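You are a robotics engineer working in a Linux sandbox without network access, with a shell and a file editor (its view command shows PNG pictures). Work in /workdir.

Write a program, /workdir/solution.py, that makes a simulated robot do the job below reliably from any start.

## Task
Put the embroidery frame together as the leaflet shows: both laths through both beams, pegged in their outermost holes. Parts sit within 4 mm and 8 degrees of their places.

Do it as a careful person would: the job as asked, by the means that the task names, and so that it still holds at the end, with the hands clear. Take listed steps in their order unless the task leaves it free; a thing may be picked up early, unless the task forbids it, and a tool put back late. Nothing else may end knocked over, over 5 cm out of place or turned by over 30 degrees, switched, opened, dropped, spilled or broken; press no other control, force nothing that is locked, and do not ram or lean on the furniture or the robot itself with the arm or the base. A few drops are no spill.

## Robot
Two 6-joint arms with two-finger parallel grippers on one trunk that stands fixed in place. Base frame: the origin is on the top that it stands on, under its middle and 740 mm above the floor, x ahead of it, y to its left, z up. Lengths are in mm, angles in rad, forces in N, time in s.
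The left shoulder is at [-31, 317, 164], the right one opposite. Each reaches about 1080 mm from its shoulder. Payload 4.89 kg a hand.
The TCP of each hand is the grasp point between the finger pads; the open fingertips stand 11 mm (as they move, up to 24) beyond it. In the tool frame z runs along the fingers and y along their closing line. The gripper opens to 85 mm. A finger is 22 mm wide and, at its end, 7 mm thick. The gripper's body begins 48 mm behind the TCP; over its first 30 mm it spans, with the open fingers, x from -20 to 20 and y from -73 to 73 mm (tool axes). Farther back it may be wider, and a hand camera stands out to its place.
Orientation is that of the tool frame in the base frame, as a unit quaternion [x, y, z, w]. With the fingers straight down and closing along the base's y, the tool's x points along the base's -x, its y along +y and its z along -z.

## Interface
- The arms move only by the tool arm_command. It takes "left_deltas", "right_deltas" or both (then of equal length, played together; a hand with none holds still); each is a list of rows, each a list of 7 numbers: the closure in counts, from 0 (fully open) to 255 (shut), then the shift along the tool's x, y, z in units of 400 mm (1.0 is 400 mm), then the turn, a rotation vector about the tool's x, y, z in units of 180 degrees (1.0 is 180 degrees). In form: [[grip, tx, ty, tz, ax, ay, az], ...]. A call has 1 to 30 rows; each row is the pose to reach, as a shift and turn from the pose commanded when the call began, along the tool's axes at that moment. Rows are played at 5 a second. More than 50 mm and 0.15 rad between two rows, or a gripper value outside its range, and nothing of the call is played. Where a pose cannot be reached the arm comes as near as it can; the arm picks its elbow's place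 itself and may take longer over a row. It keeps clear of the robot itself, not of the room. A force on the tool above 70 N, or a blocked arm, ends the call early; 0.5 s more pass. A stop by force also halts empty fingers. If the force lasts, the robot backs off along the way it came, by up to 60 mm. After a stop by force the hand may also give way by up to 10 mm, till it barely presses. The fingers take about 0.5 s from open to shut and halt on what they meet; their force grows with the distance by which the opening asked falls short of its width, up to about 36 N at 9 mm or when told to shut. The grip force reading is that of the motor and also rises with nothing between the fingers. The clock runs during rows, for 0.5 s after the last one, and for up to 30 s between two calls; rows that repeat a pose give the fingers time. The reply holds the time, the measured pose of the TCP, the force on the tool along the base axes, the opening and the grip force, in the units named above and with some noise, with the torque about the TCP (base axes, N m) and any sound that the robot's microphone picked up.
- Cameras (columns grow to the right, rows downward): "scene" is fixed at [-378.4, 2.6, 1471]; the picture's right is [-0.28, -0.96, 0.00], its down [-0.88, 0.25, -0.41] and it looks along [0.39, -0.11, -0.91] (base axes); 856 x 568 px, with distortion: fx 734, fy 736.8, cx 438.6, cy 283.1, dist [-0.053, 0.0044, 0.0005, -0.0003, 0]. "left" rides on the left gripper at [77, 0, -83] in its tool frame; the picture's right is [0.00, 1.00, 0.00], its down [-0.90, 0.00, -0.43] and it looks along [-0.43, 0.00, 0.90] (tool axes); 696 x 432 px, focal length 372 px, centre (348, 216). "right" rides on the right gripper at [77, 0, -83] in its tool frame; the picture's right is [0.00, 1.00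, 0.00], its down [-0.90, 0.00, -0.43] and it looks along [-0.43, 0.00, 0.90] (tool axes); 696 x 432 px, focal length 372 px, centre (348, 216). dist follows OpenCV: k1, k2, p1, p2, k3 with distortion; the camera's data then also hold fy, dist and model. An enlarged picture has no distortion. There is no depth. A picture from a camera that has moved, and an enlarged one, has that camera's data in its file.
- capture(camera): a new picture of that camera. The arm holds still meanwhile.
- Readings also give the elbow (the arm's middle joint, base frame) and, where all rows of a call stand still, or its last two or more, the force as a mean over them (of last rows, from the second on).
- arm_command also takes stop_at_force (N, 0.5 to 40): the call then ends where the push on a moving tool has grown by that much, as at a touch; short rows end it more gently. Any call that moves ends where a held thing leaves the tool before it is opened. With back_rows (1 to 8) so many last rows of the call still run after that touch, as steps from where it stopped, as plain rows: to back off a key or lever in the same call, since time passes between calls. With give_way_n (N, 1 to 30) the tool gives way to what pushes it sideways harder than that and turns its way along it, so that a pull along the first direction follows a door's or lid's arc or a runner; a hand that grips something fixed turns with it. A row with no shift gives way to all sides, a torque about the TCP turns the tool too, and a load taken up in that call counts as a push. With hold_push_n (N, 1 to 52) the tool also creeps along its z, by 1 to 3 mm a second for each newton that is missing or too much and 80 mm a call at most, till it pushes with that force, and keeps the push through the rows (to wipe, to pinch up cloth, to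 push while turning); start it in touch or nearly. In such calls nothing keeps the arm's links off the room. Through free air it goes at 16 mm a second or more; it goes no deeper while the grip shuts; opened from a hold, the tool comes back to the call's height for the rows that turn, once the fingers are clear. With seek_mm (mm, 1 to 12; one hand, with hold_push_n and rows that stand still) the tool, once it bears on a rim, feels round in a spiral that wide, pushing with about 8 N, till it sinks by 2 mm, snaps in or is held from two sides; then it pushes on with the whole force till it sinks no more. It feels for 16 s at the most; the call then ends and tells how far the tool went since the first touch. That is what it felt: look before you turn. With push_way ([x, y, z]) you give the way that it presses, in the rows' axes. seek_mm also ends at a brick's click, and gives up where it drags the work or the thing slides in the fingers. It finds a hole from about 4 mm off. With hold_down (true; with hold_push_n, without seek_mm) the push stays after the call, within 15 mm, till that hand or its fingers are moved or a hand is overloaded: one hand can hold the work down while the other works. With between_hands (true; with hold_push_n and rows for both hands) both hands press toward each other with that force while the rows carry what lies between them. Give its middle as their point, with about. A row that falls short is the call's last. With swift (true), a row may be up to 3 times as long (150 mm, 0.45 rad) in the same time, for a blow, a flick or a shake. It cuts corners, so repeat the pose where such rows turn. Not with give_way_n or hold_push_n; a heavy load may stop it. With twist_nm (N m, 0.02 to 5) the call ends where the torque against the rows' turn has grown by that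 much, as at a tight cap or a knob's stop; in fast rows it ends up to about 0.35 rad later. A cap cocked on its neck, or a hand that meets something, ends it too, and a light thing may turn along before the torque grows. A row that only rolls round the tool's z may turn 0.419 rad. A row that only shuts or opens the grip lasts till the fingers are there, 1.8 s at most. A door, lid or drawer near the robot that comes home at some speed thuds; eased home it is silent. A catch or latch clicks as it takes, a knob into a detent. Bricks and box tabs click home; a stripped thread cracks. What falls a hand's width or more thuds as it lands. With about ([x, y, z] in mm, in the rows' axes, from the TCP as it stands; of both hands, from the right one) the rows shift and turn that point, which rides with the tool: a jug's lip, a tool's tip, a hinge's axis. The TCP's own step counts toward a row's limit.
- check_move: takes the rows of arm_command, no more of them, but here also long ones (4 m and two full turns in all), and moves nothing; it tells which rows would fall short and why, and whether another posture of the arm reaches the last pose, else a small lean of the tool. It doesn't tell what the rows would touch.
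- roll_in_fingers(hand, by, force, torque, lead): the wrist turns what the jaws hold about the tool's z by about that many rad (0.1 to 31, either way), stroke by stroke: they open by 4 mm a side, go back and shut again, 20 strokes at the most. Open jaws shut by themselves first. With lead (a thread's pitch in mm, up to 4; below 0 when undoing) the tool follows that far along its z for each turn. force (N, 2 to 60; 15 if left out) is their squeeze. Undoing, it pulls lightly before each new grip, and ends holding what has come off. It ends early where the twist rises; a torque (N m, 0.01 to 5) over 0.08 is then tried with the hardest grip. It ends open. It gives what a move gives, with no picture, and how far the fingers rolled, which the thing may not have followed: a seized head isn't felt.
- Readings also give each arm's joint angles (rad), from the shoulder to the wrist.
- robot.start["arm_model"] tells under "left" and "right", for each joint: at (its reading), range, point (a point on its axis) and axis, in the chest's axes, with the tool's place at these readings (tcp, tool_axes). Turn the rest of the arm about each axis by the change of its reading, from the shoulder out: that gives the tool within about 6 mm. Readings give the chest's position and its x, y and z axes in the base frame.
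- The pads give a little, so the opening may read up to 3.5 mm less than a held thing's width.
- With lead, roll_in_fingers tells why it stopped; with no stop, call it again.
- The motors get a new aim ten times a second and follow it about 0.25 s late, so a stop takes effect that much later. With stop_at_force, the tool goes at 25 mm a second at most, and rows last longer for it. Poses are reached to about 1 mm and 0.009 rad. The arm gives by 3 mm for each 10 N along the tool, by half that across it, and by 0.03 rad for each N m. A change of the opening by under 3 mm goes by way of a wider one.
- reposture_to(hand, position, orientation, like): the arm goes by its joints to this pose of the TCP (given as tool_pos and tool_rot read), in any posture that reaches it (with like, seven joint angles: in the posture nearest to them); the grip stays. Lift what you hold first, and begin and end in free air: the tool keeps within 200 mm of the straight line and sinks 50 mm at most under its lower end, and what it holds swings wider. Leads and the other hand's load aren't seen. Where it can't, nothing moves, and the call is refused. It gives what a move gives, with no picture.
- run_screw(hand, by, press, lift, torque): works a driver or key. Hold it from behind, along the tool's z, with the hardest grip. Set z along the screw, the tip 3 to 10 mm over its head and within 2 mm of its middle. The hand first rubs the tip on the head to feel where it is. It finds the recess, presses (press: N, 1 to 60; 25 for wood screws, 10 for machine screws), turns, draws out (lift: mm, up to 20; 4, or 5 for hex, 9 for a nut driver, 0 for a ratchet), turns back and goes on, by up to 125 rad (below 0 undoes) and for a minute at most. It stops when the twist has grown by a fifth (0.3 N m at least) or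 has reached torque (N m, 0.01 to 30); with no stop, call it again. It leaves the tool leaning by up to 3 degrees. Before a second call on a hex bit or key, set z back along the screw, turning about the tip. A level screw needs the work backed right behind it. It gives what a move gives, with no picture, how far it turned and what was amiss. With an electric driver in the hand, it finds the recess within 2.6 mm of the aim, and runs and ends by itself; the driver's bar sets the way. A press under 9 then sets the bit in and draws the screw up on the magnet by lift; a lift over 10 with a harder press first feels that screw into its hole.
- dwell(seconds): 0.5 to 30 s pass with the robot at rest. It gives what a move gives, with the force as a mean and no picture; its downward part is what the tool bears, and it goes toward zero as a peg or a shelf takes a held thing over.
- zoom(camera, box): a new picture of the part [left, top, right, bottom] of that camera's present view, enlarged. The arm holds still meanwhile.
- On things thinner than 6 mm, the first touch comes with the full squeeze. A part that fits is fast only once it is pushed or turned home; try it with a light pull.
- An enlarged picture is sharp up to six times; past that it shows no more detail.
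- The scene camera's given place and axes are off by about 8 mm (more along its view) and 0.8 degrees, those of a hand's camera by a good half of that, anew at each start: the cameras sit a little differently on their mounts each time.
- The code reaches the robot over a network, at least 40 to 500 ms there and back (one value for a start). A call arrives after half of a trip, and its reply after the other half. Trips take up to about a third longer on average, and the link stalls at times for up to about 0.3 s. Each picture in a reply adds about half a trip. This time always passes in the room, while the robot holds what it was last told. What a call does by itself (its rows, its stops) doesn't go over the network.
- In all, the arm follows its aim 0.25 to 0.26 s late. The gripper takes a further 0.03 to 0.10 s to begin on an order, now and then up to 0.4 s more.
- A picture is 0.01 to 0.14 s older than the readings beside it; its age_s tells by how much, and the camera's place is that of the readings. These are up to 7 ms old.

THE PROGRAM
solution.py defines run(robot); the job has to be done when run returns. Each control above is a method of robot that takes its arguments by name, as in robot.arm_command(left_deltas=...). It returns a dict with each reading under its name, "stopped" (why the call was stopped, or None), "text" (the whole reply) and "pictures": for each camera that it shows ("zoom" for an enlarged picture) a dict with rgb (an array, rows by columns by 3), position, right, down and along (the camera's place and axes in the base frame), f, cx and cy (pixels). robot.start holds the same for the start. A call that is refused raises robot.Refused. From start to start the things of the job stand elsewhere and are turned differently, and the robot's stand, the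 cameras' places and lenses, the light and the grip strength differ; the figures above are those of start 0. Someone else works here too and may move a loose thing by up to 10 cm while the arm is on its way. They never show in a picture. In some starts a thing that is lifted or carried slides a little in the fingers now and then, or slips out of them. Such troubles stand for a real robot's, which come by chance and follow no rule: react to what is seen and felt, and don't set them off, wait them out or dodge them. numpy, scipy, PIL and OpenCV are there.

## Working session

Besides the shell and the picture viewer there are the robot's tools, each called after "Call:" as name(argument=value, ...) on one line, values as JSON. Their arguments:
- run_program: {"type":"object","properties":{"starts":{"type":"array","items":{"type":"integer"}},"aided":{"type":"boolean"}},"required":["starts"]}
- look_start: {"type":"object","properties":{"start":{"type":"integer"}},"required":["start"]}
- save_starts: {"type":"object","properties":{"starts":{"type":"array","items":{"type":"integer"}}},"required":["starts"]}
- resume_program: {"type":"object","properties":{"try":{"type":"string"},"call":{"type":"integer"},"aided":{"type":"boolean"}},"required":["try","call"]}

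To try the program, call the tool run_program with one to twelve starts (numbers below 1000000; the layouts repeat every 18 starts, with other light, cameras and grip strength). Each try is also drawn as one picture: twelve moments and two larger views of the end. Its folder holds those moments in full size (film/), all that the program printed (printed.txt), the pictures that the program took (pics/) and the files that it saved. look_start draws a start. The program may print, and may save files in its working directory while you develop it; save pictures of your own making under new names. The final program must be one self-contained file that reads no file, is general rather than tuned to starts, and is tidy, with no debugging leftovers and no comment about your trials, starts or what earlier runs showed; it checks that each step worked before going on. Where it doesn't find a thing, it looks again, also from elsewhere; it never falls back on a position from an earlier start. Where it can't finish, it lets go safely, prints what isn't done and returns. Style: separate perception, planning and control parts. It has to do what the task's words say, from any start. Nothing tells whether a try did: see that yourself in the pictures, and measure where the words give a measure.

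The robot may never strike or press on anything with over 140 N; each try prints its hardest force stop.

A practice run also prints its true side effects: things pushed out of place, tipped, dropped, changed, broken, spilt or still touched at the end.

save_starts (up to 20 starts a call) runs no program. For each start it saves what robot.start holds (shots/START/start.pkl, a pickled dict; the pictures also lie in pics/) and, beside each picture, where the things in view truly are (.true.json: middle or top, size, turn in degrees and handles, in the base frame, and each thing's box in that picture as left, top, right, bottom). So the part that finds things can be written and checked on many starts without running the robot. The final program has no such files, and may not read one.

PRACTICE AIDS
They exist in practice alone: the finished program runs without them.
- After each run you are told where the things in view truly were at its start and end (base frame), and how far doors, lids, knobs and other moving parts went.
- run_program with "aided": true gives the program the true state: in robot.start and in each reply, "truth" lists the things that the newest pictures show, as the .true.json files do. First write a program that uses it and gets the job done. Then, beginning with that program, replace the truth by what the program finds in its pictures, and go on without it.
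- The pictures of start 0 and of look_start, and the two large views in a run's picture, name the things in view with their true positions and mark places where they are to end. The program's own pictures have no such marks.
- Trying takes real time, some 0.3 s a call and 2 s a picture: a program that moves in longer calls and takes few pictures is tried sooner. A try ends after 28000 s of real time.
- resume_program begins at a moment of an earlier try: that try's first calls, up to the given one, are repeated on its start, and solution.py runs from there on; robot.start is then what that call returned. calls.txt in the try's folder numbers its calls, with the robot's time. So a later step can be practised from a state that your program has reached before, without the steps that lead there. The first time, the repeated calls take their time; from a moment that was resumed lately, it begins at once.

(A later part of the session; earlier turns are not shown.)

```bash
cd /workdir; cat src/c_planning.py src/d_control.py
```

```text
# ------------------------------------------------------------------ planning

# A pose of the tool is x, y, z, yaw, lean, roll. With no turn the fingers point down and close
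# along y, and the camera is on the -x side; a lean tips the wrist away from the camera's side.
YAW, LEAN = 3, 4
FINGERS_DOWN = Rotation.from_euler("y", np.pi)
FINGER_GAPS = (0.0, 8.6, 18.5, 28.6, 38.5, 52.4, 65.1, 85.0)
FINGER_COUNTS = (255, 230, 200, 170, 140, 100, 60, 0)
FINGER_LENGTHS = (23.8, 24.3, 24.2, 23.6, 22.6, 20.7, 17.6, 11.2)
FINGER_WIDTH = 22.0
WRIST_PLACE = np.array([0.0, 0.0, -250.0])
CAMERA_PLACE, CAMERA_AXIS = np.array([77.0, 0.0, -83.0]), np.array([-0.43, 0.0, 0.90])


def grip_for(gap):
    return round(np.interp(gap, FINGER_GAPS, FINGER_COUNTS))


def within_wrist(yaw):
    """The same way, at the turn of the right wrist that lies within its range."""
    return wrap(yaw - 1.1) + 1.1


def pose_at(x, y, z, yaw, lean=0.0):
    """A pose from a place in mm and turns in degrees."""
    return np.array([x, y, z, np.radians(yaw), np.radians(lean), 0.0])


def turn_of(pose):
    return Rotation.from_euler("z", pose[YAW]) * FINGERS_DOWN * Rotation.from_euler("YX", pose[LEAN:])


def pose_from(position, quaternion, near_yaw):
    yaw, lean, roll = (Rotation.from_quat(quaternion) * FINGERS_DOWN.inv()).as_euler("ZYX")
    return np.array([*position, near_yaw + wrap(yaw - near_yaw), lean, -roll])


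def raised(pose, by):
    return pose + [0, 0, by, 0, 0, 0]


def moved(pose, by):
    return pose + np.pad(by, (0, 6 - len(by)))


def view_pose(xy, z, distance, yaw, lean):
    """The pose from which the hand's camera looks at that point; yaw and lean in degrees."""
    pose = pose_at(*xy, z, yaw, lean)
    return moved(pose, -turn_of(pose).apply(CAMERA_PLACE + distance * CAMERA_AXIS))


def grasp_pose(xy, tip_z, yaw, lean, gap):
    """The pose that puts the ends of the fingers, at that gap, over xy with their lowest corner at tip_z."""
    pose = np.array([*xy, tip_z + abs(np.sin(lean)) * FINGER_WIDTH / 2, yaw, lean, 0.0])
    return moved(pose, -turn_of(pose).apply([0, 0, np.interp(gap, FINGER_GAPS, FINGER_LENGTHS)]))


def pressing_pose(xy, z, yaw, lean):
    """The pose that puts the lowest edge of the shut fingers on that point."""
    return grasp_pose(xy - FINGER_WIDTH / 2 * np.cos(lean) * unit(yaw), z, yaw, lean, 0)


# The work is done on the free table between the robot's mast, the feet of its arms and the leaflet.
TABLE, BOARD_SIDE, PEG_GROUND = (-100, 340, -340, 380), (-100, 340, -380, -60), (-90, 330, -380, 420)
MAST_BERTH, RIGHT_FOOT, FOOT_BERTH = 140.0, np.array([60.0, -420.0]), 255.0
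PAIRING_PLACE = Bar(np.array([100.0, 157.0]), 0.0)
SPREADING_PLACE = Bar(np.array([137.0, 212.0]), 0.0)
FAR_BEAM_PLACE = Bar(np.array([137.0, 290.0]), 0.0)
OPEN_PLACE, LAYING_HEADING, UPRIGHTING_LEAN = np.array([165.0, -30.0]), np.radians(-75), 55
RIGHT_WAY_IN = [pose_at(400, -420, 350, 45), pose_at(280, -150, 350, 90)]
RIGHT_ASIDE = pose_at(180, -120, 160, 0, 25)
LEFT_WAY_FROM_START, LEFT_READY = [pose_at(220, 80, 350, -90)], pose_at(85, 160, 200, 0)
LEFT_WAY_OUT = [pose_at(100, 150, 350, -90), pose_at(-60, 140, 350, -90), pose_at(-300, 250, 350, -90)]
SURVEY = [pose_at(190, -120, 260, 180, 5), pose_at(150, -100, 180, 90, 35), pose_at(120, -130, 90, 90, 15),
          pose_at(140, -170, 130, 0, 25), pose_at(150, -90, 200, 0, 25), pose_at(180, 100, 330, 0, 15),
          pose_at(150, 200, 200, 0, 25)]
BEAM_VIEWS = [pose_at(210, 200, 230, 0, 25), pose_at(150, 200, 200, 0, 25), pose_at(200, 120, 300, 0, 25),
              pose_at(150, 120, 220, -45, 30), pose_at(200, 220, 200, 45, 30), pose_at(140, 200, 260, 0, 35)]
LATH_VIEWS = [pose_at(160, -190, 150, 0, 25), pose_at(190, -150, 220, 0, 30), pose_at(150, -100, 180, 90, 35)]
PEG_VIEWS = [pose_at(120, -235, 130, 90, 32), pose_at(150, -200, 170, 90, 35), pose_at(70, -200, 150, 90, 35),
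             pose_at(190, -215, 160, 45, 30), pose_at(130, -170, 230, 90, 25)]
OVERVIEWS = [view_pose(xy, 0, 310, yaw, 25) for xy, yaw in (
    ((160, -110), 0), ((160, 30), 0), ((150, 190), 0), ((200, 0), -90), ((190, 220), -90), ((190, -170), 90),
    ((90, 150), -45), ((90, -150), 45), ((100, 280), 0))]
FRAME_VIEWS = [view_pose(xy, 0, away, yaw, 25) for xy, away, yaw in (
    ((200, 180), 325, 0), ((170, 170), 340, -20), ((137, 130), 340, -90), ((190, 200), 290, 0), ((150, 130), 340, -70))]
LATH_OVERVIEWS = OVERVIEWS + [view_pose(xy, 0, 200, -90, 25) for xy in ((195, 60), (60, 130))]
# A lath's depth counts from where it enters the beams while they lie side by side, and stays tied to the far beam.
HOME_DEPTH = 1.5 * BEAM_WIDTH + LATH_LENGTH / 2 - OUTER_HOLE
THREADED_DEPTH, SPREADING_DEPTH, LEAST_DEPTH = 130.0, HOME_DEPTH - 6, BEAM_WIDTH + 18
LATH_CARRY_TOP, PEG_CARRY_HEIGHT, PEG_LEAN = 63.0, 95.0, np.radians(30)
SLIDING_HOLD = 60, 26


@dataclass
class Threading:
    """How one lath goes in, while the left hand holds the two beams side by side at the place.

    hold is where along the beams the left hand holds and how it leans, reach how far from its tip the right
    hand takes the lath, stroke how deep the first push goes. The lath comes by the (x, y, angle) of way_round.
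    """
    side: int
    place: Bar
    hold: tuple
    reach: float
    lean: float
    stroke: float
    way_round: list
    peg_yaw: float

    def lath_in(self, pair, depth):
        """The lath with its tip that deep in the slot."""
        centre = pair.point(self.side * SLOT_OFFSET, depth - BEAM_WIDTH - LATH_LENGTH / 2)
        return Bar(centre, pair.angle - np.pi / 2, LATH_TOP_IN_SLOT)

    def lath_through(self, beams, depth):
        """The lath with its tip that deep, in beams that may lie apart and askew."""
        slot = Bar(beams[1].point(self.side * SLOT_OFFSET), middle_of(*beams).angle)
        return self.lath_in(pair_of(slot.shifted(-self.side * SLOT_OFFSET)), depth)

    def depth_of(self, pair, lath):
        """How deep that lath is in the slot, or None if it is not in it."""
        tip = lath.facing(pair.angle + np.pi / 2).tip
        along, across = pair.local(tip)
        inside = abs(along - self.side * SLOT_OFFSET) < 6 and abs(tip[2] - SLOT_Z) < 7 and across > 2 - BEAM_WIDTH
        return across + BEAM_WIDTH if inside else None

    def carry_places(self):
        return [Bar(np.array([x, y], float), np.radians(angle), LATH_CARRY_TOP) for x, y, angle in self.way_round]


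# Beside the mast the hand has room for short strokes only.
THREADINGS = [Threading(1, Bar(np.array([97.0, 167.0]), 0.0), (-10, 10), 125, 30, 86, [(160, -104, -29)], -90),
              Threading(-1, Bar(np.array([121.0, 243.0]), np.radians(10)), SLIDING_HOLD, 78, 28, 42,
                        [(175, -105, -45), (136, 25, -80)], -30)]


def path_through(poses, step):
    """Rows along straight legs between the poses, at most step mm and a matching turn apart."""
    rows = []
    for start, end in zip(poses, poses[1:]):
        change = end - start
        turn = np.linalg.norm(change[YAW:]) / min(0.13, 0.004 * step)
        count = max(1, int(np.ceil(max(np.linalg.norm(change[:3]) / step, turn))))
        rows += [start + change * k / count for k in range(1, count + 1)]
    return rows


def nearest_on_path(poses, pose):
    """The pose on the path that is nearest to this one, or this one if it is well off the path."""
    fine = np.concatenate([np.linspace(start, end, 60) for start, end in zip(poses, poses[1:])])
    apart = np.linalg.norm((fine - pose) * [1, 1, 1, 20, 20, 20], axis=1)
    return fine[np.argmin(apart)] if apart.min() < 6 else pose


def wrist_of(pose):
    return pose[:3] + turn_of(pose).apply(WRIST_PLACE)


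def lift_over_leaflet(pose):
    """By how much a pose must be raised to keep the wrist and the forearm off the leaflet."""
    ahead, _, height = wrist_of(pose) - [285, 0, 300]
    return max(0.0, 1.3 * ahead - height) if ahead > 0 else 0.0


def step_from_foot(pose):
    """By how much a pose must be moved to keep the wrist off the foot of the right arm."""
    away = wrist_of(pose)[:2] - RIGHT_FOOT
    return away * max(0.0, FOOT_BERTH / np.linalg.norm(away) - 1)


def is_cramped(pose):
    return lift_over_leaflet(pose) > 0 or np.linalg.norm(step_from_foot(pose)) > 10


def route(start, goal, height):
    """Poses that lead up to that height, round the front of the mast and the arm's foot, and down to the goal."""
    line = np.linspace(*(raised(pose, max(0.0, height - pose[2])) for pose in (start, goal)), 30)
    line = raised(line, max(map(lift_over_leaflet, line)))
    first, last, nearest = line[0], line[-1], line[np.argmin(np.linalg.norm(line[:, :2], axis=1))]
    berth = min(MAST_BERTH, np.linalg.norm(first[:2]) - 3, np.linalg.norm(last[:2]) - 3)
    detour = [np.array([MAST_BERTH + 25, 0, *nearest[2:]])] if np.linalg.norm(nearest[:2]) < berth else []
    way = path_through([first, *detour, last], 45)
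    if any(step_from_foot(pose).any() for pose in way):
        detour = [moved(pose, step_from_foot(pose)) for pose in way]
    return [first, *detour, last, goal]


def peg_route(start, goal):
    """Poses that carry a peg low between the block and the frame, and turn it where there is room."""
    first, last = (raised(pose, max(0.0, PEG_CARRY_HEIGHT - pose[2])) for pose in (start, goal))
    turning = [np.array([MAST_BERTH + 25, np.clip(pose[1], -130, 10), *pose[2:]]) for pose in (first, last)]
    return [first, *turning, last, goal]


def views_round(place):
    """Poses that show a small thing closely, from different sides."""
    turns = ((-90, 0), (0, 0), (90, 0), (90, 45), (45, 25), (-90, 45), (150, 45), (210, 45), (0, 45))
    return [view_pose(place, 10, 200, yaw, lean) for yaw, lean in turns]


def carried(pose, bar, goal):
    """The pose that takes a bar, held in this pose, to the goal."""
    return moved(pose, [*goal.point(*bar.local(pose)) - pose[:2], goal.top - bar.top, goal.angle - bar.angle])


def middle_of(first, second):
    return Bar((first.centre + second.centre) / 2, (first.angle + second.angle) / 2, first.top)


def beams_of(pair):
    return [pair.shifted(0, side * BEAM_WIDTH / 2) for side in (-1, 1)]


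def peg_holes(beams):
    """The holes of the near and the far beam in the order in which they are pegged."""
    return [beam.point(threading.side * SLOT_OFFSET) for beam in beams[::-1] for threading in THREADINGS]


def heads_of(pegs, floor):
    return [at_height(peg, floor + PEG_HEAD / 2) for peg in pegs]


def rack_places(block):
    return [block.bar.shifted(0, across).lifted_to(LATH_TOP_ON_BOARD) for across in LATH_PLACES]


def is_square(near, far, within, apart=2 * OUTER_HOLE):
    """Whether the near beam lies in line with the far one and that far from it, to within so much at its slots."""
    slots, goal = np.array([-SLOT_OFFSET, SLOT_OFFSET]), far.shifted(0, -apart)
    offsets = goal.local(near.point(slots)) - goal.local(goal.point(slots))
    return (np.abs(offsets) < [max(1.8, within), within]).all()


def lies_on(lath, place):
    """Whether a lath lies level on that place of the board."""
    ends = lath.behind(np.array([0, LATH_LENGTH]))
    along, across = place.local(ends).T
    level = np.abs(ends[:, 2] + LATH_THICKNESS / 2 - place.top).max() < 5.5
    return level and abs(along.mean()) < 25 and np.abs(across).max() < 12


def free_place(places, taken, lath):
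    """The place on the board for a stray lath: not the one under it, where another may lie hidden."""
    free = [place for number, place in enumerate(places) if number not in taken]
    return max(free, key=lambda place: abs(place.local(lath.behind(LATH_LENGTH / 2))[1]))


def lies_at(bar, goal, within):
    """Whether both ends of the bar are that near to the ends of the goal."""
    ends = np.array([-BEAM_LENGTH, BEAM_LENGTH]) / 2
    return np.linalg.norm(bar.point(ends) - goal.point(ends), axis=1).max() < within


def toward(bar, goal, most):
    """The goal, or a place like it that lies at most that far to the left of the bar."""
    return goal.shifted(0, min(0.0, goal.local(bar.centre)[1] + most))


def pair_of(far):
    """Where both beams would lie side by side."""
    return far.shifted(0, -BEAM_WIDTH / 2)


def depth_in(pair, tip):
    return pair.local(tip)[1] + BEAM_WIDTH


def station_of(beam, lath):
    """How far from its middle a lath passes through the middle of a beam."""
    return beam.local(lath.centre)[1] / -(lath.along @ beam.across)


def resting_lath(lath, beams):
    """How a loose lath lies in its slots: with its tip up while its middle is outside them."""
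    near, far = (station_of(beam, lath) + LATH_LENGTH / 2 for beam in beams)
    inside = near + BEAM_WIDTH / 2
    rise = 1.1 / np.clip(inside - 10, 30, near - far + BEAM_WIDTH) if inside < LATH_LENGTH / 2 else 0.0
    return Rod.of(lath.lifted_to(SLOT_Z + LATH_THICKNESS / 2 - 0.4 + rise * inside)).changed([0, 0, 0, 0, 100 * rise])


@dataclass
class Grasp:
    """How a thing sits in the hand: its tip in the tool's frame, and the lean at which it is level or upright."""
    tip: np.ndarray
    lean: float

    @classmethod
    def of(cls, pose, tip, tilt=0.0):
        return cls(turn_of(pose).inv().apply(tip - pose[:3]), pose[LEAN] - tilt)

    def tip_at(self, pose):
        return pose[:3] + turn_of(pose).apply(self.tip)

    def lath_at(self, pose):
        return Rod(self.tip_at(pose), turn_of(pose).apply([np.cos(self.lean), 0, np.sin(self.lean)]))

    def pose_for(self, tip, yaw):
        pose = np.array([0, 0, 0, yaw, self.lean, 0.0])
        return moved(pose, tip - self.tip_at(pose))

    def pose_for_lath(self, lath):
        return self.pose_for(Rod.of(lath).tip, lath.angle)


def beam_grips(beam, other):
    """Poses that take a beam where the other leaves room for the fingers, the nearest to its middle first."""
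    for station in sorted(np.arange(-115.0, 116, 15), key=lambda s: abs(s + 9)):
        fingers = np.array([beam.point(station + s, t) for s in (-13, 13) for t in (-34, -20, 20, 34)])
        if not (np.abs(other.local(fingers)) < [BEAM_LENGTH / 2 + 1, BEAM_WIDTH / 2 + 1]).all(1).any():
            for lean in (0, 25):
                yield grasp_pose(beam.point(station), 8, beam.angle, np.radians(lean), BEAM_WIDTH)


def lath_grip(lath, reach, lean):
    """The pose that takes a lath that far from its tip, but not one under it; the lean is in degrees."""
    spot = lath.behind(reach)
    tip_z = max(1.2, spot[2] - (3 if spot[2] > LATH_TOP_ON_BOARD else 10))
    return grasp_pose(spot[:2], tip_z, within_wrist(lath.heading + np.pi), np.radians(lean), LATH_WIDTH)


def lath_strokes(lath, beams, stroke, lean):
    """Ways that take a lath between the beams or before them and move it on by the stroke; the lean is in degrees.

    Those come first that could also be followed a little nearer to the mast.
    """
    near, far = (station_of(beam, lath) for beam in beams)
    stations = [near + BEAM_WIDTH / 2 + room + max(stroke, 0) for room in (28, 42, 56)]
    if near - far > BEAM_WIDTH + 46 + abs(stroke):
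        stations = [(near + far + stroke) / 2]
    turns = dict.fromkeys([(0, lean), (0, lean / 2), (0, 0), (0, -15), (np.pi, 0)])
    for margin, (turn, tilt), station in product((8, 0), turns, stations):
        grip = grasp_pose(lath.point(station), 4, lath.angle + turn, np.radians(tilt), LATH_WIDTH)
        yield [raised(grip, 28), grip, moved(grip, [-margin]), moved(grip, -(stroke + 4) * lath.along)]


def lath_grip_leeway(lath, grip):
    """How far short of that pose the fingers may stop and still reach the middle of the lath's edges."""
    end = grip[:3] + turn_of(grip).apply([-FINGER_WIDTH / 2, 0, np.interp(LATH_WIDTH, FINGER_GAPS, FINGER_LENGTHS)])
    return lath.behind((lath.tip - end) @ lath.way)[2] - 0.5 - end[2]


def ways_to_rack(lath, threading, place, misses):
    """Ways that take a fallen lath and bring it to its place on the board; after a miss, others come first."""
    for reach in np.roll([125, 95, 155, 70, 180, 50], -misses):
        for rod in (lath.facing(2.4), lath.facing(2.4 - np.pi)):
            for lean in (0, 20, 30):
                grip, middle = lath_grip(rod, reach, lean), rod.behind(LATH_LENGTH / 2)
                places = [Bar(middle[:2], grip[YAW], LATH_CARRY_TOP)]
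                ahead = [bar for bar in threading.carry_places()[::-1] if bar.centre[1] < middle[1]]
                for bar in ahead + [place.lifted_to(LATH_CARRY_TOP), place]:
                    places.append(bar.facing(places[-1].angle))
                grasp = Grasp.of(grip, rod.tip, rod.rise)
                yield [grip, *map(grasp.pose_for_lath, places)]


def peg_grip(peg, yaw, lean, offset=0.0):
    """The pose that takes a peg by its head, or that far toward the wrist from it; the lean is in degrees."""
    head, lean = peg.behind(TIP_TO_HEAD), np.radians(lean)
    xy = head[:2] + (offset - np.sin(lean) * FINGER_WIDTH / 2) * unit(yaw)
    return grasp_pose(xy, max(1.2, head[2] - 7), within_wrist(yaw), lean, 2 * PEG_RADIUS)


def peg_grasp(pose, peg):
    """How a peg sits in fingers that have shut on its head, with its tip down or away from the wrist."""
    grasp = Grasp.of(pose, peg.tip, np.arctan2(-peg.way[:2] @ unit(pose[YAW]), -peg.way[2]))
    return Grasp(grasp.tip * [1, 0, 1], grasp.lean)


def is_steep(peg):
    return abs(peg.rise) > 1.25


def laid_flat(peg):
    way = at_height(unit(peg.heading), 0)
    return Rod(at_height(peg.behind(TIP_TO_HEAD)[:2], PEG_RADIUS) + TIP_TO_HEAD * way, way)


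def lies_ready(peg):
    """Whether a peg lies flat on the open place, turned so that the hand can set it upright."""
    head = peg.behind(TIP_TO_HEAD)
    return (np.linalg.norm(head[:2] - OPEN_PLACE) < 55 and head[2] < 11 and abs(peg.rise) < 0.2
            and abs(wrap(peg.heading + np.pi / 2)) < 0.6)


def fallen_peg_grips(peg, misses):
    """Poses that take a fallen peg, the best first. After a miss the fingers come down elsewhere."""
    if lies_ready(peg) and not misses:
        yield peg_grip(laid_flat(peg), peg.heading + np.pi, UPRIGHTING_LEAN)
    for turn, offset in np.roll([(0, 0), (0, 7), (0, 20), (0, -7), (np.pi / 2, 5), (np.pi / 2, -5)], -misses, 0):
        heading = turn + (LAYING_HEADING if is_steep(peg) else peg.heading)
        if is_steep(peg):
            held, aside = peg, np.clip(offset, -7, 7)
        else:
            along, aside = (12, offset) if turn else (offset, 0)
            held = Rod(peg.tip + along * peg.way, peg.way)
        for lean in (30, 0) if is_steep(peg) and peg.rise < 0 else (0, 30):
            for yaw in sorted([heading, heading + np.pi], key=lambda yaw: abs(wrap(yaw + 0.1))):
                yield peg_grip(held, yaw, lean, aside * np.cos(yaw - heading))


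def opening_for(peg, grip):
    """How wide the fingers are opened to take a fallen peg: across its head, or by both its ends."""
    return 25 if is_steep(peg) or abs(np.sin(grip[YAW] - peg.heading)) < 0.5 else 54


def laying_pose(grip, peg):
    """The pose over the open place that lays the peg, held in that pose, about level with its tip to the right."""
    turn = np.pi * (grip[LEAN] > 0) if is_steep(peg) else grip[YAW] - peg.heading
    lean = np.clip(grip[LEAN] + peg.rise * np.cos(turn), -0.4, 0.75)
    return np.array([*OPEN_PLACE, 75, within_wrist(turn + LAYING_HEADING), lean, 0])


# ------------------------------------------------------------------- control

class Trouble(Exception):
    """A step did not work."""


class Hand:
    """Moves one arm and its gripper, keeps track of what was commanded, and takes its pictures."""

    ROWS_A_CALL = 30

    def __init__(self, robot, name):
        self.robot, self.name = robot, name
        self.reading = robot.start
        self.camera = None
        self.grip = 0
        self.aim = np.zeros(6)
        self.aim = self.pose

    def read(self, key):
        return self.reading[f"{self.name}_{key}"]

    @property
    def pose(self):
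        return pose_from(self.read("tool_pos"), self.read("tool_rot"), self.aim[YAW])

    @property
    def force(self):
        return np.array(self.read("contact_force"))

    @property
    def gap(self):
        return self.read("finger_gap")

    def rows(self, poses):
        back = turn_of(self.aim).inv()
        rows = [[self.grip, *map(float, back.apply(pose[:3] - self.aim[:3]) / 400),
                 *map(float, (back * turn_of(pose)).as_rotvec() / np.pi)] for pose in poses]
        return {f"{self.name}_deltas": rows}

    def play(self, poses, slack=8.0, **options):
        """Plays the poses as rows; gives False if the arm was stopped or fell short by more than the slack."""
        for first in range(0, len(poses), self.ROWS_A_CALL):
            path = np.array([self.aim, *poses[first:first + self.ROWS_A_CALL]])
            self.reading = self.robot.arm_command(**self.rows(path[1:]), **options)
            self.aim = path[-1]
            if self.reading["stopped"] or self.off(self.aim) > slack:
                self.aim = (path.min(0) + path.max(0)) / 2
                log('STOP', self.name, fp(self.pose), 'for', fp(path[-1]), str(self.reading['stopped'])[16:75], self.force)
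                self.aim = nearest_on_path(path, self.pose)
                return False
        return True

    def can_reach(self, *poses):
        if any(map(is_cramped, poses)):
            return False
        return "every row is in reach" in self.robot.check_move(**self.rows(poses))["text"]

    def first_in_reach(self, ways):
        """The first of these lists of poses that the arm can follow."""
        for way in islice(ways, 40):
            if self.can_reach(*way):
                return way
        raise Trouble(f"the {self.name} hand has no way to take the part")

    def off(self, goal):
        """How far the tool is from that pose, in mm; a turn counts by what it does 60 mm away."""
        return np.abs((goal - self.pose) * [1, 1, 1, 60, 60, 60]).max()

    def travel(self, *goals, step=45.0):
        """Goes through free air, by way of these poses."""
        arrived = self.play(path_through([self.aim, *goals], step) + [goals[-1]], slack=20)
        if arrived and self.off(self.aim) > 6:
            log('OFF', self.name, fp(self.pose - self.aim))
            self.aim = self.pose
            arrived = self.shift(goals[-1] - self.aim)
        if not arrived:
            raise Trouble(self.reading["stopped"] or f"the {self.name} arm does not reach {np.round(goals[-1][:3])}")
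        self.aim += (self.pose - self.aim) * [0.2, 0.2, 0.2, 0.05, 0.05, 0.05]

    def go(self, goal, height=100.0, step=45.0):
        """Goes there over the top of the parts."""
        self.travel(*route(self.aim, goal, height), step=step)

    def shift(self, change, step=10.0, limit=None):
        """Moves by that much from where it is aimed; gives False if the push grew by more than the limit."""
        goal = moved(self.aim, change)
        options = {} if limit is None else {"stop_at_force": float(limit)}
        return self.play(path_through([self.aim, goal], step) + [goal], **options)

    def settle(self, goal, within=0.5, tries=3):
        """Corrects the aim until the measured pose is at the goal."""
        for _ in range(tries):
            if self.off(goal) < within or not self.shift(goal - self.pose):
                break
        return self.off(goal)

    def approach(self, goal, gap, within=0.8, short=2.0, height=100.0):
        """Comes down to the pose with the fingers at that gap, feeling its way; it may end that much short."""
        self.set_gap(gap)
        self.go(raised(goal, 28), height)
        self.settle(raised(goal, 28), 1.0, 2)
        if not self.shift([0, 0, goal[2] - self.pose[2]], limit=5):
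            if self.pose[2] > goal[2] + short:
                raise Trouble(f"the {self.name} hand met something on its way down")
            goal = raised(goal, max(0.0, self.pose[2] - goal[2] + 0.7))
        if self.settle(goal, within, 2) > 3:
            raise Trouble(f"the {self.name} hand did not come down to its place")

    def touch(self, goal, force):
        """Comes down with shut fingers on what should lie under them at that pose; gives how much higher it is met."""
        self.set_gap(0)
        self.go(raised(goal, 28), 90)
        self.settle(raised(goal, 28), 0.8, 2)
        self.shift([0, 0, -34], step=2, limit=force)
        return self.pose[2] - goal[2]

    def drag(self, change, force):
        """Moves by that much while it presses down with that force."""
        self.play([self.aim] * 6 + path_through([self.aim, moved(self.aim, change)], 3), hold_push_n=force)
        self.aim[:3] = self.pose[:3]

    def set_gap(self, gap):
        """Opens or shuts the fingers; 0 grips as hard as they can."""
        if grip_for(gap) != self.grip:
            self.grip = grip_for(gap)
            self.play([self.aim] * 3)

    def take(self, width):
        """Grips hard, and checks that a thing of that width is between the fingers."""
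        self.set_gap(0)
        self.check_hold(width)

    def check_hold(self, width):
        if not -3.5 < self.gap - width < 2.5:
            raise Trouble(f"the {self.name} fingers are {self.gap:.0f} mm apart, not {width:.0f} mm")

    def rise(self, by):
        """Goes straight up, or at a slant where the robot itself is in the way."""
        top = self.pose[2] + by
        for aside in ((0, 0), (0, -15), (15, 0), (0, 15), (-15, 0)):
            if self.shift([*aside, top - self.pose[2]], step=20):
                return

    def leave(self, gap, rise=45.0):
        """Lets go and draws the fingers up."""
        self.set_gap(gap)
        self.rise(rise)

    def set_down(self):
        """Lowers whatever it holds until that rests, lets go and rises clear of it."""
        if self.grip == FINGER_COUNTS[0] and self.gap > 4:
            self.shift([0, 0, min(0.0, 15 - self.pose[2])], step=4, limit=3)
            self.set_gap(self.gap + 12)
        self.rise(max(0.0, 100 - self.pose[2]))

    def look(self):
        picture = self.robot.capture(camera=self.name)["pictures"][self.name]
        self.camera = self.camera or Camera(picture, self.pose[:3])
        return View(picture, self.camera, self.pose[:3])
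```

```bash
cd /workdir; sed -n 1,270p src/e_job.py
```

```text
class Assembly:
    """The job, step by step. Each step looks first, acts, and checks what came of it."""

    TRIES = 15

    def __init__(self, robot):
        self.robot = robot
        self.left, self.right = Hand(robot, "left"), Hand(robot, "right")
        self.left_parked = True
        self.beams = None
        self.pair = None
        self.misses = 0

    # Looking

    def views(self, poses):
        """Pictures from those of the poses that the right hand gets to."""
        self.right.set_gap(85)
        for pose in poses:
            try:
                self.right.go(pose)
            except Trouble:
                continue
            yield self.right.look()

    def search(self, poses, finder, what):
        """What the finder gives from the first of these poses where it finds anything."""
        for view in self.views(poses):
            found = finder(view)
            if found:
                return found
            log('NOT FOUND', what, fp(self.right.pose))
        raise Trouble(f"cannot find {what}")

    def ready_arms(self):
        """Takes the left arm out of the way and brings the right hand over the table."""
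        for hand, way in ((self.left, LEFT_WAY_FROM_START + LEFT_WAY_OUT), (self.right, RIGHT_WAY_IN)):
            hand.travel(raised(hand.aim, way[0][2] - hand.aim[2]), *way)

    def bring_left(self):
        self.right.go(RIGHT_ASIDE)
        if self.left_parked:
            self.left_parked = False
            self.left.travel(*LEFT_WAY_OUT[1::-1], LEFT_READY)

    def park_left(self):
        if not self.left_parked:
            self.right.go(RIGHT_ASIDE)
            self.left.leave(85)
            self.left.travel(LEFT_READY, *LEFT_WAY_OUT)
            self.left_parked = True

    def survey(self):
        """Calibrates the right hand's camera on the holes in the parts: roughly, and then from the better guess."""
        views = list(self.views(SURVEY))
        calibrate(views, TABLE)
        if calibrate(views, TABLE) > 0.7 and calibrate(views + list(self.views(BEAM_VIEWS + LATH_VIEWS)), TABLE) > 0.7:
            self.right.camera.mount = np.zeros(6)
            raise Trouble("the hand camera's pictures do not agree with each other")
        log('cal', self.right.camera.mount)

    def find_block(self):
        block = self.search(PEG_VIEWS, lambda view: find_block(view, BOARD_SIDE), "the block for the pegs")
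        log('pegs', block.pegs, block.holes, tr('peg'))
        return block

    def find_both_beams(self):
        close = [view_pose(middle_of(*self.beams).centre + [48, 0], BEAM_HEIGHT, 245, 0, 25)] if self.beams else []
        self.beams = self.search(close + BEAM_VIEWS, lambda view: find_two_beams(view, TABLE), "both beams")
        log('beams', *map(fb, self.beams), 'rel', self.beams[0].local(self.beams[1].centre), tr('beam'))
        return self.beams

    # The beams

    def slide_beam(self, beam, other, *goals):
        """Takes a beam and slides it over the table by way of the goals."""
        hand = self.right
        grip, *_ = hand.first_in_reach([grip, carried(grip, beam, goals[-1])] for grip in beam_grips(beam, other))
        hand.approach(grip, 41, within=1.5)
        hand.take(BEAM_WIDTH)
        held, start = measure_beam(hand.look(), beam) or beam, hand.pose
        log('held', fb(held), fb(beam))
        for goal in goals:
            if not hand.shift(carried(start, held, goal) - hand.pose, limit=15):
                raise Trouble("the beam does not slide")
        hand.settle(carried(start, held, goals[-1]), 0.5, 2)
        hand.leave(40)

    def push(self, spot, way, gap, length):
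        """Pushes along the table with the edges of both fingers, from just before the spot."""
        hand = self.right
        start = grasp_pose(spot - (FINGER_WIDTH / 2 + 6) * way, 5, np.arctan2(-way[1], -way[0]), 0, gap)
        hand.approach(start, gap, within=2)
        hand.shift((6 + length) * way, limit=8)
        back = moved(hand.aim, -5 * way)
        hand.travel(back, raised(back, 45), step=20)

    def pair_beams(self):
        """Lays the beams side by side with their ends flush, so that their slots line up."""
        for _ in range(12):
            near, far = self.find_both_beams()
            (along, across), pair = near.local(far.centre), middle_of(near, far)
            askew = abs(far.angle - near.angle)
            if abs(along) > 20 or across > 76 or askew > 0.12:
                if lies_at(near, PAIRING_PLACE, 12):
                    self.slide_beam(far, near, near.shifted(0, 62))
                else:
                    self.slide_beam(near, far, PAIRING_PLACE)
            elif across > BEAM_WIDTH + 0.8 or askew > 0.006:
                self.push(far.point(0, BEAM_WIDTH / 2), -near.across, 85, across - BEAM_WIDTH + 4)
            elif abs(along) > 0.7:
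                self.push(pair.point(BEAM_LENGTH / 2 + abs(along) / 2), -pair.along, 25, abs(along) + 4)
            else:
                self.pair = pair
                return
        raise Trouble("the beams do not come to lie side by side")

    def grip_pair(self, station, lean):
        """Takes both beams in the left hand, that far from their middle."""
        hand = self.left
        grip = grasp_pose(self.pair.point(station), 4, self.pair.angle, np.radians(lean), 2 * BEAM_WIDTH)
        self.bring_left()
        hand.set_gap(85)
        if hand.off(grip) > 5:
            hand.approach(grip, 85, within=1.5, height=60)
        hand.take(2 * BEAM_WIDTH)

    def slide_pair(self, goal):
        """Has the left hand slide both beams there, with whatever is in them."""
        if not lies_at(self.pair, goal, 5):
            self.grip_pair(*SLIDING_HOLD)
            if not self.left.shift(carried(self.left.pose, self.pair, goal) - self.left.pose, step=12, limit=20):
                raise Trouble("the beams do not slide")
            self.pair, self.beams = goal, beams_of(goal)

    def sight_pair(self, threading):
        """Measures the held beams by the ends at which the lath goes in."""
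        station = threading.side * SLOT_OFFSET

        def both(view):
            beams = [measure_beam(view, beam) for beam in beams_of(self.pair)]
            return all(beams) and [by_its_hole(view, beam, station) for beam in beams]

        end, yaw = self.pair.point(station, -20), np.degrees(self.pair.angle) - 90
        poses = [view_pose(end, BEAM_HEIGHT, away, yaw, lean) for away, lean in ((190, 45), (230, 50), (200, 38))]
        near, far = self.search(poses, both, "the ends of the beams")
        log('sight', fb(near), fb(far), tr('beam'))
        self.pair, self.beams = middle_of(near, far), [near, far]
        if abs(near.local(far.centre)[0]) > 1.4:
            raise Trouble("the slots of the beams do not line up")

    # The laths

    def return_lath(self, lath, threading, place):
        """Picks up a lath that lies astray and lays it on the board again."""
        hand = self.right
        self.misses += 1
        grip, *way, _ = hand.first_in_reach(ways_to_rack(lath, threading, place, self.misses - 1))
        log('return lath', lath, fp(grip), tr('lath'))
        hand.approach(grip, 32, short=lath_grip_leeway(lath, grip))
        hand.take(LATH_WIDTH)
        hand.travel(way[0], step=10)
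        hand.travel(*way[1:], step=25)
        hand.set_down()
        self.misses = 0

    def gather_laths(self, number):
        """Sees to it that the laths still to be fitted lie on the board; gives the depth of one that is started."""
        threading, places = THREADINGS[number], rack_places(self.find_block())
        for _ in range(4):
            racked = []
            for view in self.views(LATH_VIEWS):
                racked += [k for k, place in enumerate(places) if any(
                    lies_on(lath, place) for lath in locate_laths(view, BOARD_SIDE))]
                if len(set(racked)) >= len(places) - number:
                    return None
            pair = middle_of(*self.find_both_beams())

            def others(view):
                return [lath for lath in locate_laths(view, TABLE) if not any(lies_on(lath, p) for p in places)
                        and all(done.depth_of(pair, lath) is None for done in THREADINGS[:number])]

            lath = max(self.search(LATH_OVERVIEWS, others, "a lath"), key=lambda lath: lath.behind(LATH_LENGTH / 2)[2])
            if threading.depth_of(pair, lath) is not None:
                return threading.depth_of(pair, lath)
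            self.return_lath(lath, threading, free_place(places, racked, lath))
        raise Trouble("the laths do not come to lie on the board")

    def take_lath(self, threading):
        hand = self.right
        laths = self.search(LATH_VIEWS, lambda view: find_laths(view, LATH_TOP_ON_BOARD, BOARD_SIDE), "a lath")
        lath = Rod.of(min(laths, key=lambda lath: lath.centre[1]).facing(0))
        hand.approach(lath_grip(lath, threading.reach, threading.lean), 32)
        hand.take(LATH_WIDTH)
        grasp = Grasp.of(hand.pose, lath.tip)
        hand.travel(raised(hand.aim, LATH_CARRY_TOP - LATH_TOP_ON_BOARD), step=15)
        return self.check_lath(grasp)

    def check_lath(self, grasp):
        """How the lath sits in the fingers now."""
        hand = self.right
        hand.check_hold(LATH_WIDTH)
        seen = locate_lath(hand.look(), grasp.lath_at(hand.pose))
        if seen is None:
            raise Trouble("the lath does not show between the fingers")
        log('track', seen.tip - grasp.tip_at(hand.pose), np.degrees(seen.rise - grasp.lath_at(hand.pose).rise).round(2))
        return Grasp.of(hand.pose, seen.tip, seen.rise)

    def depth_of(self, grasp):
        """How far the tip of the held lath is in its slot."""
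        return depth_in(self.pair, grasp.tip_at(self.right.pose))

    def feed(self, grasp, depth, step=5.0, limit=10.0):
        """Moves the held lath along its slot to that depth; gives False if it met something."""
        return self.right.shift(self.pair.across * (depth - self.depth_of(grasp)), step, limit)

    def thread_lath(self, threading):
        """Brings a lath from the board and starts it through both beams; gives how deep it is."""
        hand = self.right
        grasp = self.take_lath(threading)
        before = threading.lath_in(self.pair, -5)
        way = [*threading.carry_places(), before.lifted_to(LATH_CARRY_TOP), before.lifted_to(SLOT_Z + 16)]
        hand.travel(*map(grasp.pose_for_lath, way), step=25)
        for lift in (0.3, 1.5, -0.9, 2.7, -2.1):
            grasp = self.check_lath(grasp)
            ready = grasp.pose_for_lath(before.lifted_to(SLOT_Z + LATH_THICKNESS / 2 + lift))
            hand.shift(ready - hand.pose, limit=5)
            hand.settle(ready, 0.4)
            entered = self.feed(grasp, 12, 3, 4) and self.feed(grasp, threading.stroke, 5, 8)
            log('enter', lift, entered, self.depth_of(grasp), grasp.tip_at(hand.pose)[2], hand.force)
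            if entered:
                depth = self.depth_of(grasp)
                hand.leave(32, 40)
                return depth
            self.feed(grasp, -5)
        raise Trouble("the lath does not go into its slot")

    def sight_lath(self, threading, depth):
        """The lath that is about so deep in its slot."""
        guess = threading.lath_in(self.pair, depth)
        spot, yaw = self.pair.point(threading.side * SLOT_OFFSET, -85), np.degrees(self.pair.angle) - 90
        poses = [view_pose(spot, guess.top, away, yaw, lean) for away, lean in ((170, 25), (200, 15), (230, 25))]
        return self.search(poses, lambda view: measure_lath(view, guess, self.beams), "the lath in its slot")

    def slide_lath(self, lath, goal, lean=0):
        """Takes a lath that lies in its slots and slides it toward that depth; gives how deep it is then."""
        hand, loose = self.right, resting_lath(lath, self.beams)
        depth = depth_in(self.pair, loose.tip)
        stroke = min(goal - depth, 45)
        _, grip, *_ = hand.first_in_reach(lath_strokes(lath, self.beams, stroke, lean))
        hand.approach(grip, 32, height=60)
        hand.take(LATH_WIDTH)
        grasp = Grasp.of(hand.pose, loose.tip, loose.rise * np.cos(grip[YAW] - lath.angle))
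        log('grip', fp(grip))
        hand.shift(grasp.pose_for(at_height(loose.tip[:2], SLOT_Z), hand.pose[YAW]) - hand.pose)
        if self.feed(grasp, depth + stroke):
            self.feed(grasp, depth + stroke)
        depth = self.depth_of(grasp)
        log('stroke', depth, hand.force)
        hand.leave(32, 40)
        return depth

    def deepen_lath(self, threading, depth):
        """Brings a lath that is about so deep to where its middle lies in the beams."""
        for _ in range(6):
            lath = self.sight_lath(threading, depth)
            log('depth', depth_in(self.pair, Rod.of(lath).tip), fb(lath), tr('lath'))
            if abs(THREADED_DEPTH - depth_in(self.pair, Rod.of(lath).tip)) < 5:
```

```bash
cd /workdir; sed -n 270,530p src/e_job.py; cat dev/dbg.py; cat dev/sp.sh dev/l.sh dev/force.py
```

```text
            if abs(THREADED_DEPTH - depth_in(self.pair, Rod.of(lath).tip)) < 5:
                return
            depth = self.slide_lath(lath, THREADED_DEPTH, threading.lean)
        raise Trouble("the lath does not come to its depth")

    def fit_lath(self, number):
        threading, depth = THREADINGS[number], None
        if self.pair is None:
            depth = self.gather_laths(number)
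            self.pair_beams()
        self.slide_pair(threading.place)
        self.grip_pair(*threading.hold)
        self.sight_pair(threading)
        self.deepen_lath(threading, depth or self.thread_lath(threading))

    # Drawing the frame out

    def make_room(self):
        """Slides the work to where the frame has room, and takes the left hand away."""
        if self.pair is None:
            self.pair_beams()
        self.slide_pair(SPREADING_PLACE)
        self.park_left()

    def draw_aside(self, beam, by):
        """Slides a beam that has no room for a finger beside it, with the fingertips pressed on its top."""
        hand = self.right
        if abs(hand.touch(grasp_pose(beam.centre, BEAM_HEIGHT, beam.angle, 0, 0), 3)) > 3:
            raise Trouble("the beam is not where it was")
        hand.drag(by * beam.across, 14)
        log('dragged', hand.force, fp(hand.pose))
        hand.rise(50)

    def sight_frame(self):
        """Measures both beams; gives the laths that pass through them."""
        def laths_in(view):
            beams = find_two_beams(view, TABLE)
            guesses = beams and [by_its_end(view, way.lath_through(beams, HOME_DEPTH + 5)) for way in THREADINGS]
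            laths = beams and all(guesses) and [measure_lath(view, guess, beams) for guess in guesses]
            return laths and all(laths) and (beams, laths)

        self.beams, laths = self.search(FRAME_VIEWS, laths_in, "the laths in both beams")
        self.pair = pair_of(self.beams[1])
        log('frame', *map(fb, self.beams), 'rel', self.beams[1].local(self.beams[0].centre), np.array([depth_in(self.pair, Rod.of(lath).tip) for lath in laths]), tr('beam'), tr('lath'))
        return laths

    def spread(self, pegged=0):
        """Draws the beams apart and pushes those laths home that are not yet pegged.

        Loose laths go along with the near beam, so it moves only as far at a time as they stay in the far one.
        """
        for _ in range(40):
            laths = self.sight_frame()[pegged:]
            near, far = self.beams
            depths = np.array([depth_in(self.pair, Rod.of(lath).tip) for lath in laths])
            apart, leeway = -far.local(near.centre)[1], max(0.0, depths.min() - LEAST_DEPTH)
            short, far_goal = 2 * OUTER_HOLE - apart, toward(far, FAR_BEAM_PLACE, leeway)
            finger_room = apart > BEAM_WIDTH + 20
            if not finger_room and leeway > 8:
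                self.draw_aside(far, min(leeway, BEAM_WIDTH + 26 - apart))
            elif finger_room and not lies_at(far, far_goal, 6):
                self.slide_beam(far, near, Bar(far.centre, far_goal.angle), far_goal)
            elif finger_room and not is_square(near, far, 2.0, apart + min(short, leeway * (leeway > 8))):
                self.slide_near_beam(apart + min(short, leeway))
            elif short > 2.0:
                self.slide_lath(laths[np.argmin(depths)], SPREADING_DEPTH)
            elif np.abs(depths - HOME_DEPTH).max() > 1.3:
                self.slide_lath(laths[np.argmax(np.abs(depths - HOME_DEPTH))], HOME_DEPTH)
            else:
                return
        raise Trouble("the beams do not come apart to the outermost holes")

    def slide_near_beam(self, distance):
        """Sets the near beam square to the far one and slides it to that distance."""
        near, far = self.beams
        self.slide_beam(near, far, far.shifted(0, far.local(near.centre)[1]), far.shifted(0, -distance))

    def square_up(self, within):
        """Sees to it that the near beam lies over the outermost holes of the pegged laths."""
        for _ in range(8):
            if is_square(*self.find_both_beams(), within):
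                return
            self.slide_near_beam(2 * OUTER_HOLE)
        raise Trouble("the near beam does not come to the outermost holes")

    # The pegs

    def line_up(self, number):
        """Sees to it that a lath's outermost hole lies under the hole that gets this peg."""
        if number < len(THREADINGS):
            self.spread(number)
        else:
            self.square_up(1.0)

    def put_peg(self, grasp, hole, floor, yaw):
        """Carries the held peg to a hole on that level and sets it in; gives False if it does not go in."""
        hand = self.right
        hand.check_hold(2 * PEG_RADIUS)
        hand.travel(*peg_route(hand.aim, grasp.pose_for(at_height(hole + 22 * unit(yaw), floor + 16), yaw)), step=30)
        hand.check_hold(2 * PEG_RADIUS)
        seen = measure_hole(hand.look(), hole, floor) if grasp.lean > 0 else None
        log('hole', seen, hole, 'tip', grasp.tip_at(hand.pose), tr('peg'))
        hole = hole if seen is None else seen
        for aside in (0, 2, -2, 4, -4):
            ready = grasp.pose_for(at_height(hole + aside * unit(yaw), floor + 10), yaw)
            hand.travel(ready, step=15)
            hand.settle(ready, 0.4, 4)
            hand.shift([0, 0, -38], step=2.5, limit=7)
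            hand.check_hold(2 * PEG_RADIUS)
            log('   in', grasp.tip_at(hand.pose) - at_height(hole, floor - PEG_SHAFT), hand.force)
            if grasp.tip_at(hand.pose)[2] < floor - 13:
                hand.leave(30, 40)
                return True
            hand.shift([0, 0, ready[2] - hand.pose[2]], step=5)
        return False

    def press_peg(self, number):
        """Presses on the place of a peg's head; gives whether a peg is home there."""
        hand, yaw = self.right, np.radians(THREADINGS[number % 2].peg_yaw)
        proud = hand.touch(pressing_pose(peg_holes(self.beams)[number], BEAM_HEIGHT + PEG_HEAD, yaw, PEG_LEAN), 8)
        log('proud', proud, hand.force, tr('peg'))
        hand.rise(40)
        return abs(proud) < 2.5

    def find_fallen_peg(self, known):
        """A peg that is none of those whose heads are known."""
        for view in self.views(OVERVIEWS):
            for place, _ in brass_spots(view, PEG_RADIUS, PEG_GROUND, known):
                views = islice(self.views(filter(self.right.can_reach, views_round(place))), 3)
                peg = locate_peg(list(views), place, known)
                log('fallen', place, peg, tr('peg'))
                if peg:
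                    return peg
        raise Trouble("cannot find the missing peg")

    def take_fallen_peg(self, peg):
        """Tries one grip after another until the fingers find room; gives the one that they shut in."""
        hand = self.right
        self.misses += 1
        for grip in filter(hand.can_reach, fallen_peg_grips(peg, self.misses - 1)):
            try:
                hand.approach(grip, opening_for(peg, grip), short=4)
            except Trouble:
                hand.rise(25)
                continue
            hand.set_gap(0)
            log('gripped', hand.gap, fp(grip))
            if not 4 < hand.gap < opening_for(peg, grip) - 3:
                raise Trouble("the fingers missed the peg")
            self.misses = 0
            return grip
        raise Trouble("the fingers find no room beside the peg")

    def return_peg(self, peg, hole):
        """Sets a fallen peg in that hole of the block, or else lays it so that this can be done next."""
        hand = self.right
        grip = self.take_fallen_peg(peg)
        if is_steep(peg) and peg.rise < 0 or grip[LEAN] >= np.radians(UPRIGHTING_LEAN):
            grasp = peg_grasp(hand.pose, peg if is_steep(peg) else laid_flat(peg))
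            hand.shift([0, 0, 40], step=8)
            if self.put_peg(grasp, hole, BLOCK_TOP, np.sign(grasp.lean + 0.2) * np.pi / 2):
                return
            hand.go(np.array([*OPEN_PLACE, *hand.aim[2:]]))
        else:
            hand.go(laying_pose(grip, peg), step=25)
        hand.set_down()

    def gather_pegs(self, number):
        """Sees to it that the pegs still to be set stand in the block; gives their places."""
        wanted, block = len(PEG_PLACES) - number, self.find_block()
        if len(block.pegs) < wanted:
            self.find_both_beams()
            if self.press_peg(number):
                return []
        for _ in range(6):
            if len(block.pegs) >= wanted:
                return block.pegs
            known = heads_of(block.pegs, BLOCK_TOP) + heads_of(peg_holes(self.beams)[:number], BEAM_HEIGHT)
            self.return_peg(self.find_fallen_peg(known), block.holes[-1])
            block = self.find_block()
        raise Trouble("a peg does not come back to the block")

    def fit_peg(self, number):
        hand, places = self.right, self.gather_pegs(number)
        if not places:
            return
        self.line_up(number)
        peg = upright_peg(places[-1], BLOCK_TOP)
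        hand.approach(peg_grip(peg, np.pi / 2, np.degrees(PEG_LEAN)), 30)
        hand.take(2 * PEG_RADIUS)
        grasp = peg_grasp(hand.pose, peg)
        hand.shift([0, 0, 32], step=6)
        yaw = np.radians(THREADINGS[number % 2].peg_yaw)
        if not self.put_peg(grasp, peg_holes(self.beams)[number], BEAM_HEIGHT, yaw):
            self.put_peg(grasp, places[-1], BLOCK_TOP, np.pi / 2)
            raise Trouble("the peg does not go into the frame")
        if not self.press_peg(number):
            raise Trouble("the peg is not home")

    def check_frame(self):
        """Squares the frame, and looks whether a peg stands in each of its corners."""
        self.square_up(2.5)
        unseen = peg_holes(self.beams)
        for view in self.views([self.right.aim, *BEAM_VIEWS]):
            log('corners', [measure_peg(view, hole, BEAM_HEIGHT) for hole in unseen], unseen)
            unseen = [hole for hole in unseen if measure_peg(view, hole, BEAM_HEIGHT) is None]
            if not unseen:
                return
        raise Trouble(f"{len(unseen)} of the pegs do not show in their holes")

    # The whole

    def let_go(self):
        """Sets down whatever is held and takes both hands off the work."""
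        self.pair = None
        self.right.set_down()
        self.right.set_gap(85)
        self.park_left()

    def attempt(self, step, *arguments):
        """Does a step; after any trouble it lets go and begins the step anew. Gives whether it worked."""
        for number in range(self.TRIES):
            try:
                if number:
                    self.let_go()
                step(*arguments)
                return True
            except (Trouble, self.robot.Refused, ValueError) as trouble:
                print(f"Trouble: {trouble}")
                log('TROUBLE', tr('beam'), tr('lath'), tr('peg'))
                if limit(): return False  # DEV
        return False

    def steps(self):
        """Each step's name, its method and what that takes."""
        return [("readying the arms", self.ready_arms),
                ("finding the parts", self.survey),
                *((f"lath {k + 1}", self.fit_lath, k) for k in range(len(THREADINGS))),
                ("making room for the frame", self.make_room),
                ("drawing the beams apart", self.spread),
                *((f"peg {k + 1}", self.fit_peg, k) for k in range(len(PEG_PLACES))),
                ("the last check", self.check_frame)]

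    def work(self):
        steps = self.steps()
        while steps and self.attempt(*steps[0][1:]):
            steps.pop(0)
        self.attempt(self.let_go)
        print("Not done: " + ", ".join(step[0] for step in steps) if steps else "The frame is put together.")


def run(robot):
    Assembly(robot).work()

import pickle,time
np.set_printoptions(precision=2,suppress=True,linewidth=220)
class Spy:
    def __init__(s,r): s._r=r; s.start=r.start; s.Refused=r.Refused; s.n=0; s.truth=None; s.t=0; s.pics=[]
    def __getattr__(s,k):
        f=getattr(s._r,k)
        def g(**kw):
            o=f(**kw); s.n+=1; s.t=o.get('t',s.t)
            if 'truth' in o: s.truth=o['truth']
            if 'thud' in o['text'] or 'sound' in o['text'] or 'heard' in o['text']: log('SOUND',[l for l in o['text'].split('\n') if 'thud' in l or 'sound' in l or 'heard' in l])
            return o
        return g
SPY=[None]
def spy(robot):
    SPY[0]=Spy(robot); return SPY[0]
def log(*a): print('#%d %.0fs'%(SPY[0].n,SPY[0].t),*a,file=open('log.txt','a'))
def fb(b): return None if b is None else '(%.2f %.2f %.2fd z%.1f)'%(*b.centre,np.degrees(b.angle),b.top)
def fp(p): return '[%.2f %.2f %.2f | %.2f %.2f %.2f]'%(*p[:3],*np.degrees(p[3:]))
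def tr(name):
    T=SPY[0].truth or []
    T=T['things'] if isinstance(T,dict) else T
    return ' '.join('<%.0f %.0f %.0f y%.0f t%.0f>'%(*t['centre'],t['yaw'],t['tilt']) for t in T if name in t['name'] and 'board' not in t['name'])
def plain(v):
    if isinstance(v,np.ndarray): return ('A',v.tolist())
    if isinstance(v,(Bar,Rod,Grasp,Camera,Hand)): return (type(v).__name__,{k:plain(x) for k,x in vars(v).items() if k not in('robot','reading')})
    if isinstance(v,(list,tuple)): return ('L',[plain(x) for x in v])
    if isinstance(v,dict): return ('D',[(plain(k),plain(x)) for k,x in v.items()])
    if isinstance(v,(np.floating,np.integer)): return v.item()
    return v if v is None or isinstance(v,(int,float,str,bool)) else None
def rich(v,robot):
    if not isinstance(v,tuple): return v
    k,x=v
    if k=='A': return np.array(x)
    if k=='L': return [rich(e,robot) for e in x]
    if k=='D': return {(tuple(rich(a,robot)) if isinstance(a,tuple) else a):rich(b,robot) for a,b in x}
    o=object.__new__(globals()[k]); vars(o).update({n:rich(e,robot) for n,e in x.items()})
    if k=='Hand': o.robot,o.reading=robot,robot.start
    return o
def mark(name,job):
    log('MARK',name); open('marks.txt','a').write(repr((SPY[0].n,name,{k:plain(v) for k,v in vars(job).items() if k!='robot'}))+'\n')
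def restore(robot,state):
    robot=spy(robot); robot.n=state[0]; job=Assembly(robot); vars(job).update({k:rich(v,robot) for k,v in state[2].items()}); return job
def chk(H,p):
    try: t=H.robot.check_move(**H.rows([p]))['text']
    except H.robot.Refused as e: t='REFUSED '+str(e)
    return t
def ok(H,p):
    t=chk(H,p); return 'Y' if 'every row is in reach' in t else 'b' if "robot's body" in t else 'o' if 'other arm' in t else '?'

BUDGET=[9]
def limit():
    BUDGET[0]-=1; return BUDGET[0]<0
class Spent(BaseException): pass
CALLS=[1800]
_ga=Spy.__getattr__
def _limited(s,k):
    CALLS[0]-=1
    if CALLS[0]<0: raise SystemError('dev call budget spent')
    return _ga(s,k)
Spy.__getattr__=_limited

def work(self,first=0,last=None):
    steps=list(enumerate(self.steps()))[first:last]
    while steps and (mark(steps[0][0],self) or self.attempt(*steps[0][1][1:])): steps.pop(0)
    if last is None: self.attempt(self.let_go)
    print("Not done: "+", ".join(s[1][0] for s in steps) if steps else "The frame is put together.")
Assembly.work=work
def run(robot): Assembly(spy(robot)).work()
#!/bin/sh
# the spreading of one run, one entry per look
grep " frame \| grip \|MARK\|TROUBLE\|STOP.*\] \[" /workdir/runs/$1/log.txt | awk '/MARK 5/{on=1} on' | sed 's/ z26.0//g; s/\([0-9]\.[0-9]\)[0-9]*/\1/g; s/  */ /g' | cut -d'<' -f1 | cut -d' ' -f1,3- | cut -c1-100
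#!/bin/sh
# RUN FROM COUNT WIDTH : compact log
sed 's/ z26.0//g; s/ t[01]>/>/g; s/(right hand): the force on the tool changed by as much as//; s/array//g; s/<[0-9]* -2[67][0-9] 3[12] y[-0-9]*> *//g; s/\([0-9]\.[0-9]\)[0-9]*/\1/g; s/  */ /g' /workdir/runs/$1/log.txt | awk -v a=${2:-0} '{n=substr($1,2)+0; if(n>=a) print}' | head -${3:-60} | cut -c1-${4:-200}

# dev only: lets go of a carried thing at a random moment
import random
DROPS=dict(peg=NPEG,lath=NLATH); RNG=[None]
_travel=Hand.travel
def travel(s,*goals,step=45.0):
    import inspect
    who=inspect.stack()[1].function
    kind='peg' if who=='put_peg' and len(goals)>3 else 'lath' if who=='thread_lath' else None
    if RNG[0] is None: RNG[0]=random.Random(repr(s.robot.start['left_contact_force'])+repr(s.robot.start['right_contact_force']))
    if kind and DROPS[kind]>0 and RNG[0].random()<CHANCE[kind] and s.aim[1]<-100:
        DROPS[kind]-=1
        rows=path_through([s.aim,*goals],step); k=max(2,int(RNG[0].uniform(0.1,1.0)*len(rows))); rows=(rows+[rows[-1]]*3)[:k+2]
        if len(rows)>30:
            if not s.play(rows[:-20]): raise Trouble('slip')
            k-=len(rows)-20; rows=rows[-20:]
        r=s.rows(rows)
        for x in r['right_deltas'][k:]: x[0]=120
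        s.reading=s.robot.arm_command(**r); s.aim=rows[-1]; s.aim=s.pose; s.grip=120; s.set_gap(0)
        log('FORCED DROP',kind,fp(rows[k-1]))
        raise Trouble('forced drop')
    return _travel(s,*goals,step=step)
Hand.travel=travel
BUDGET[0]=12
```

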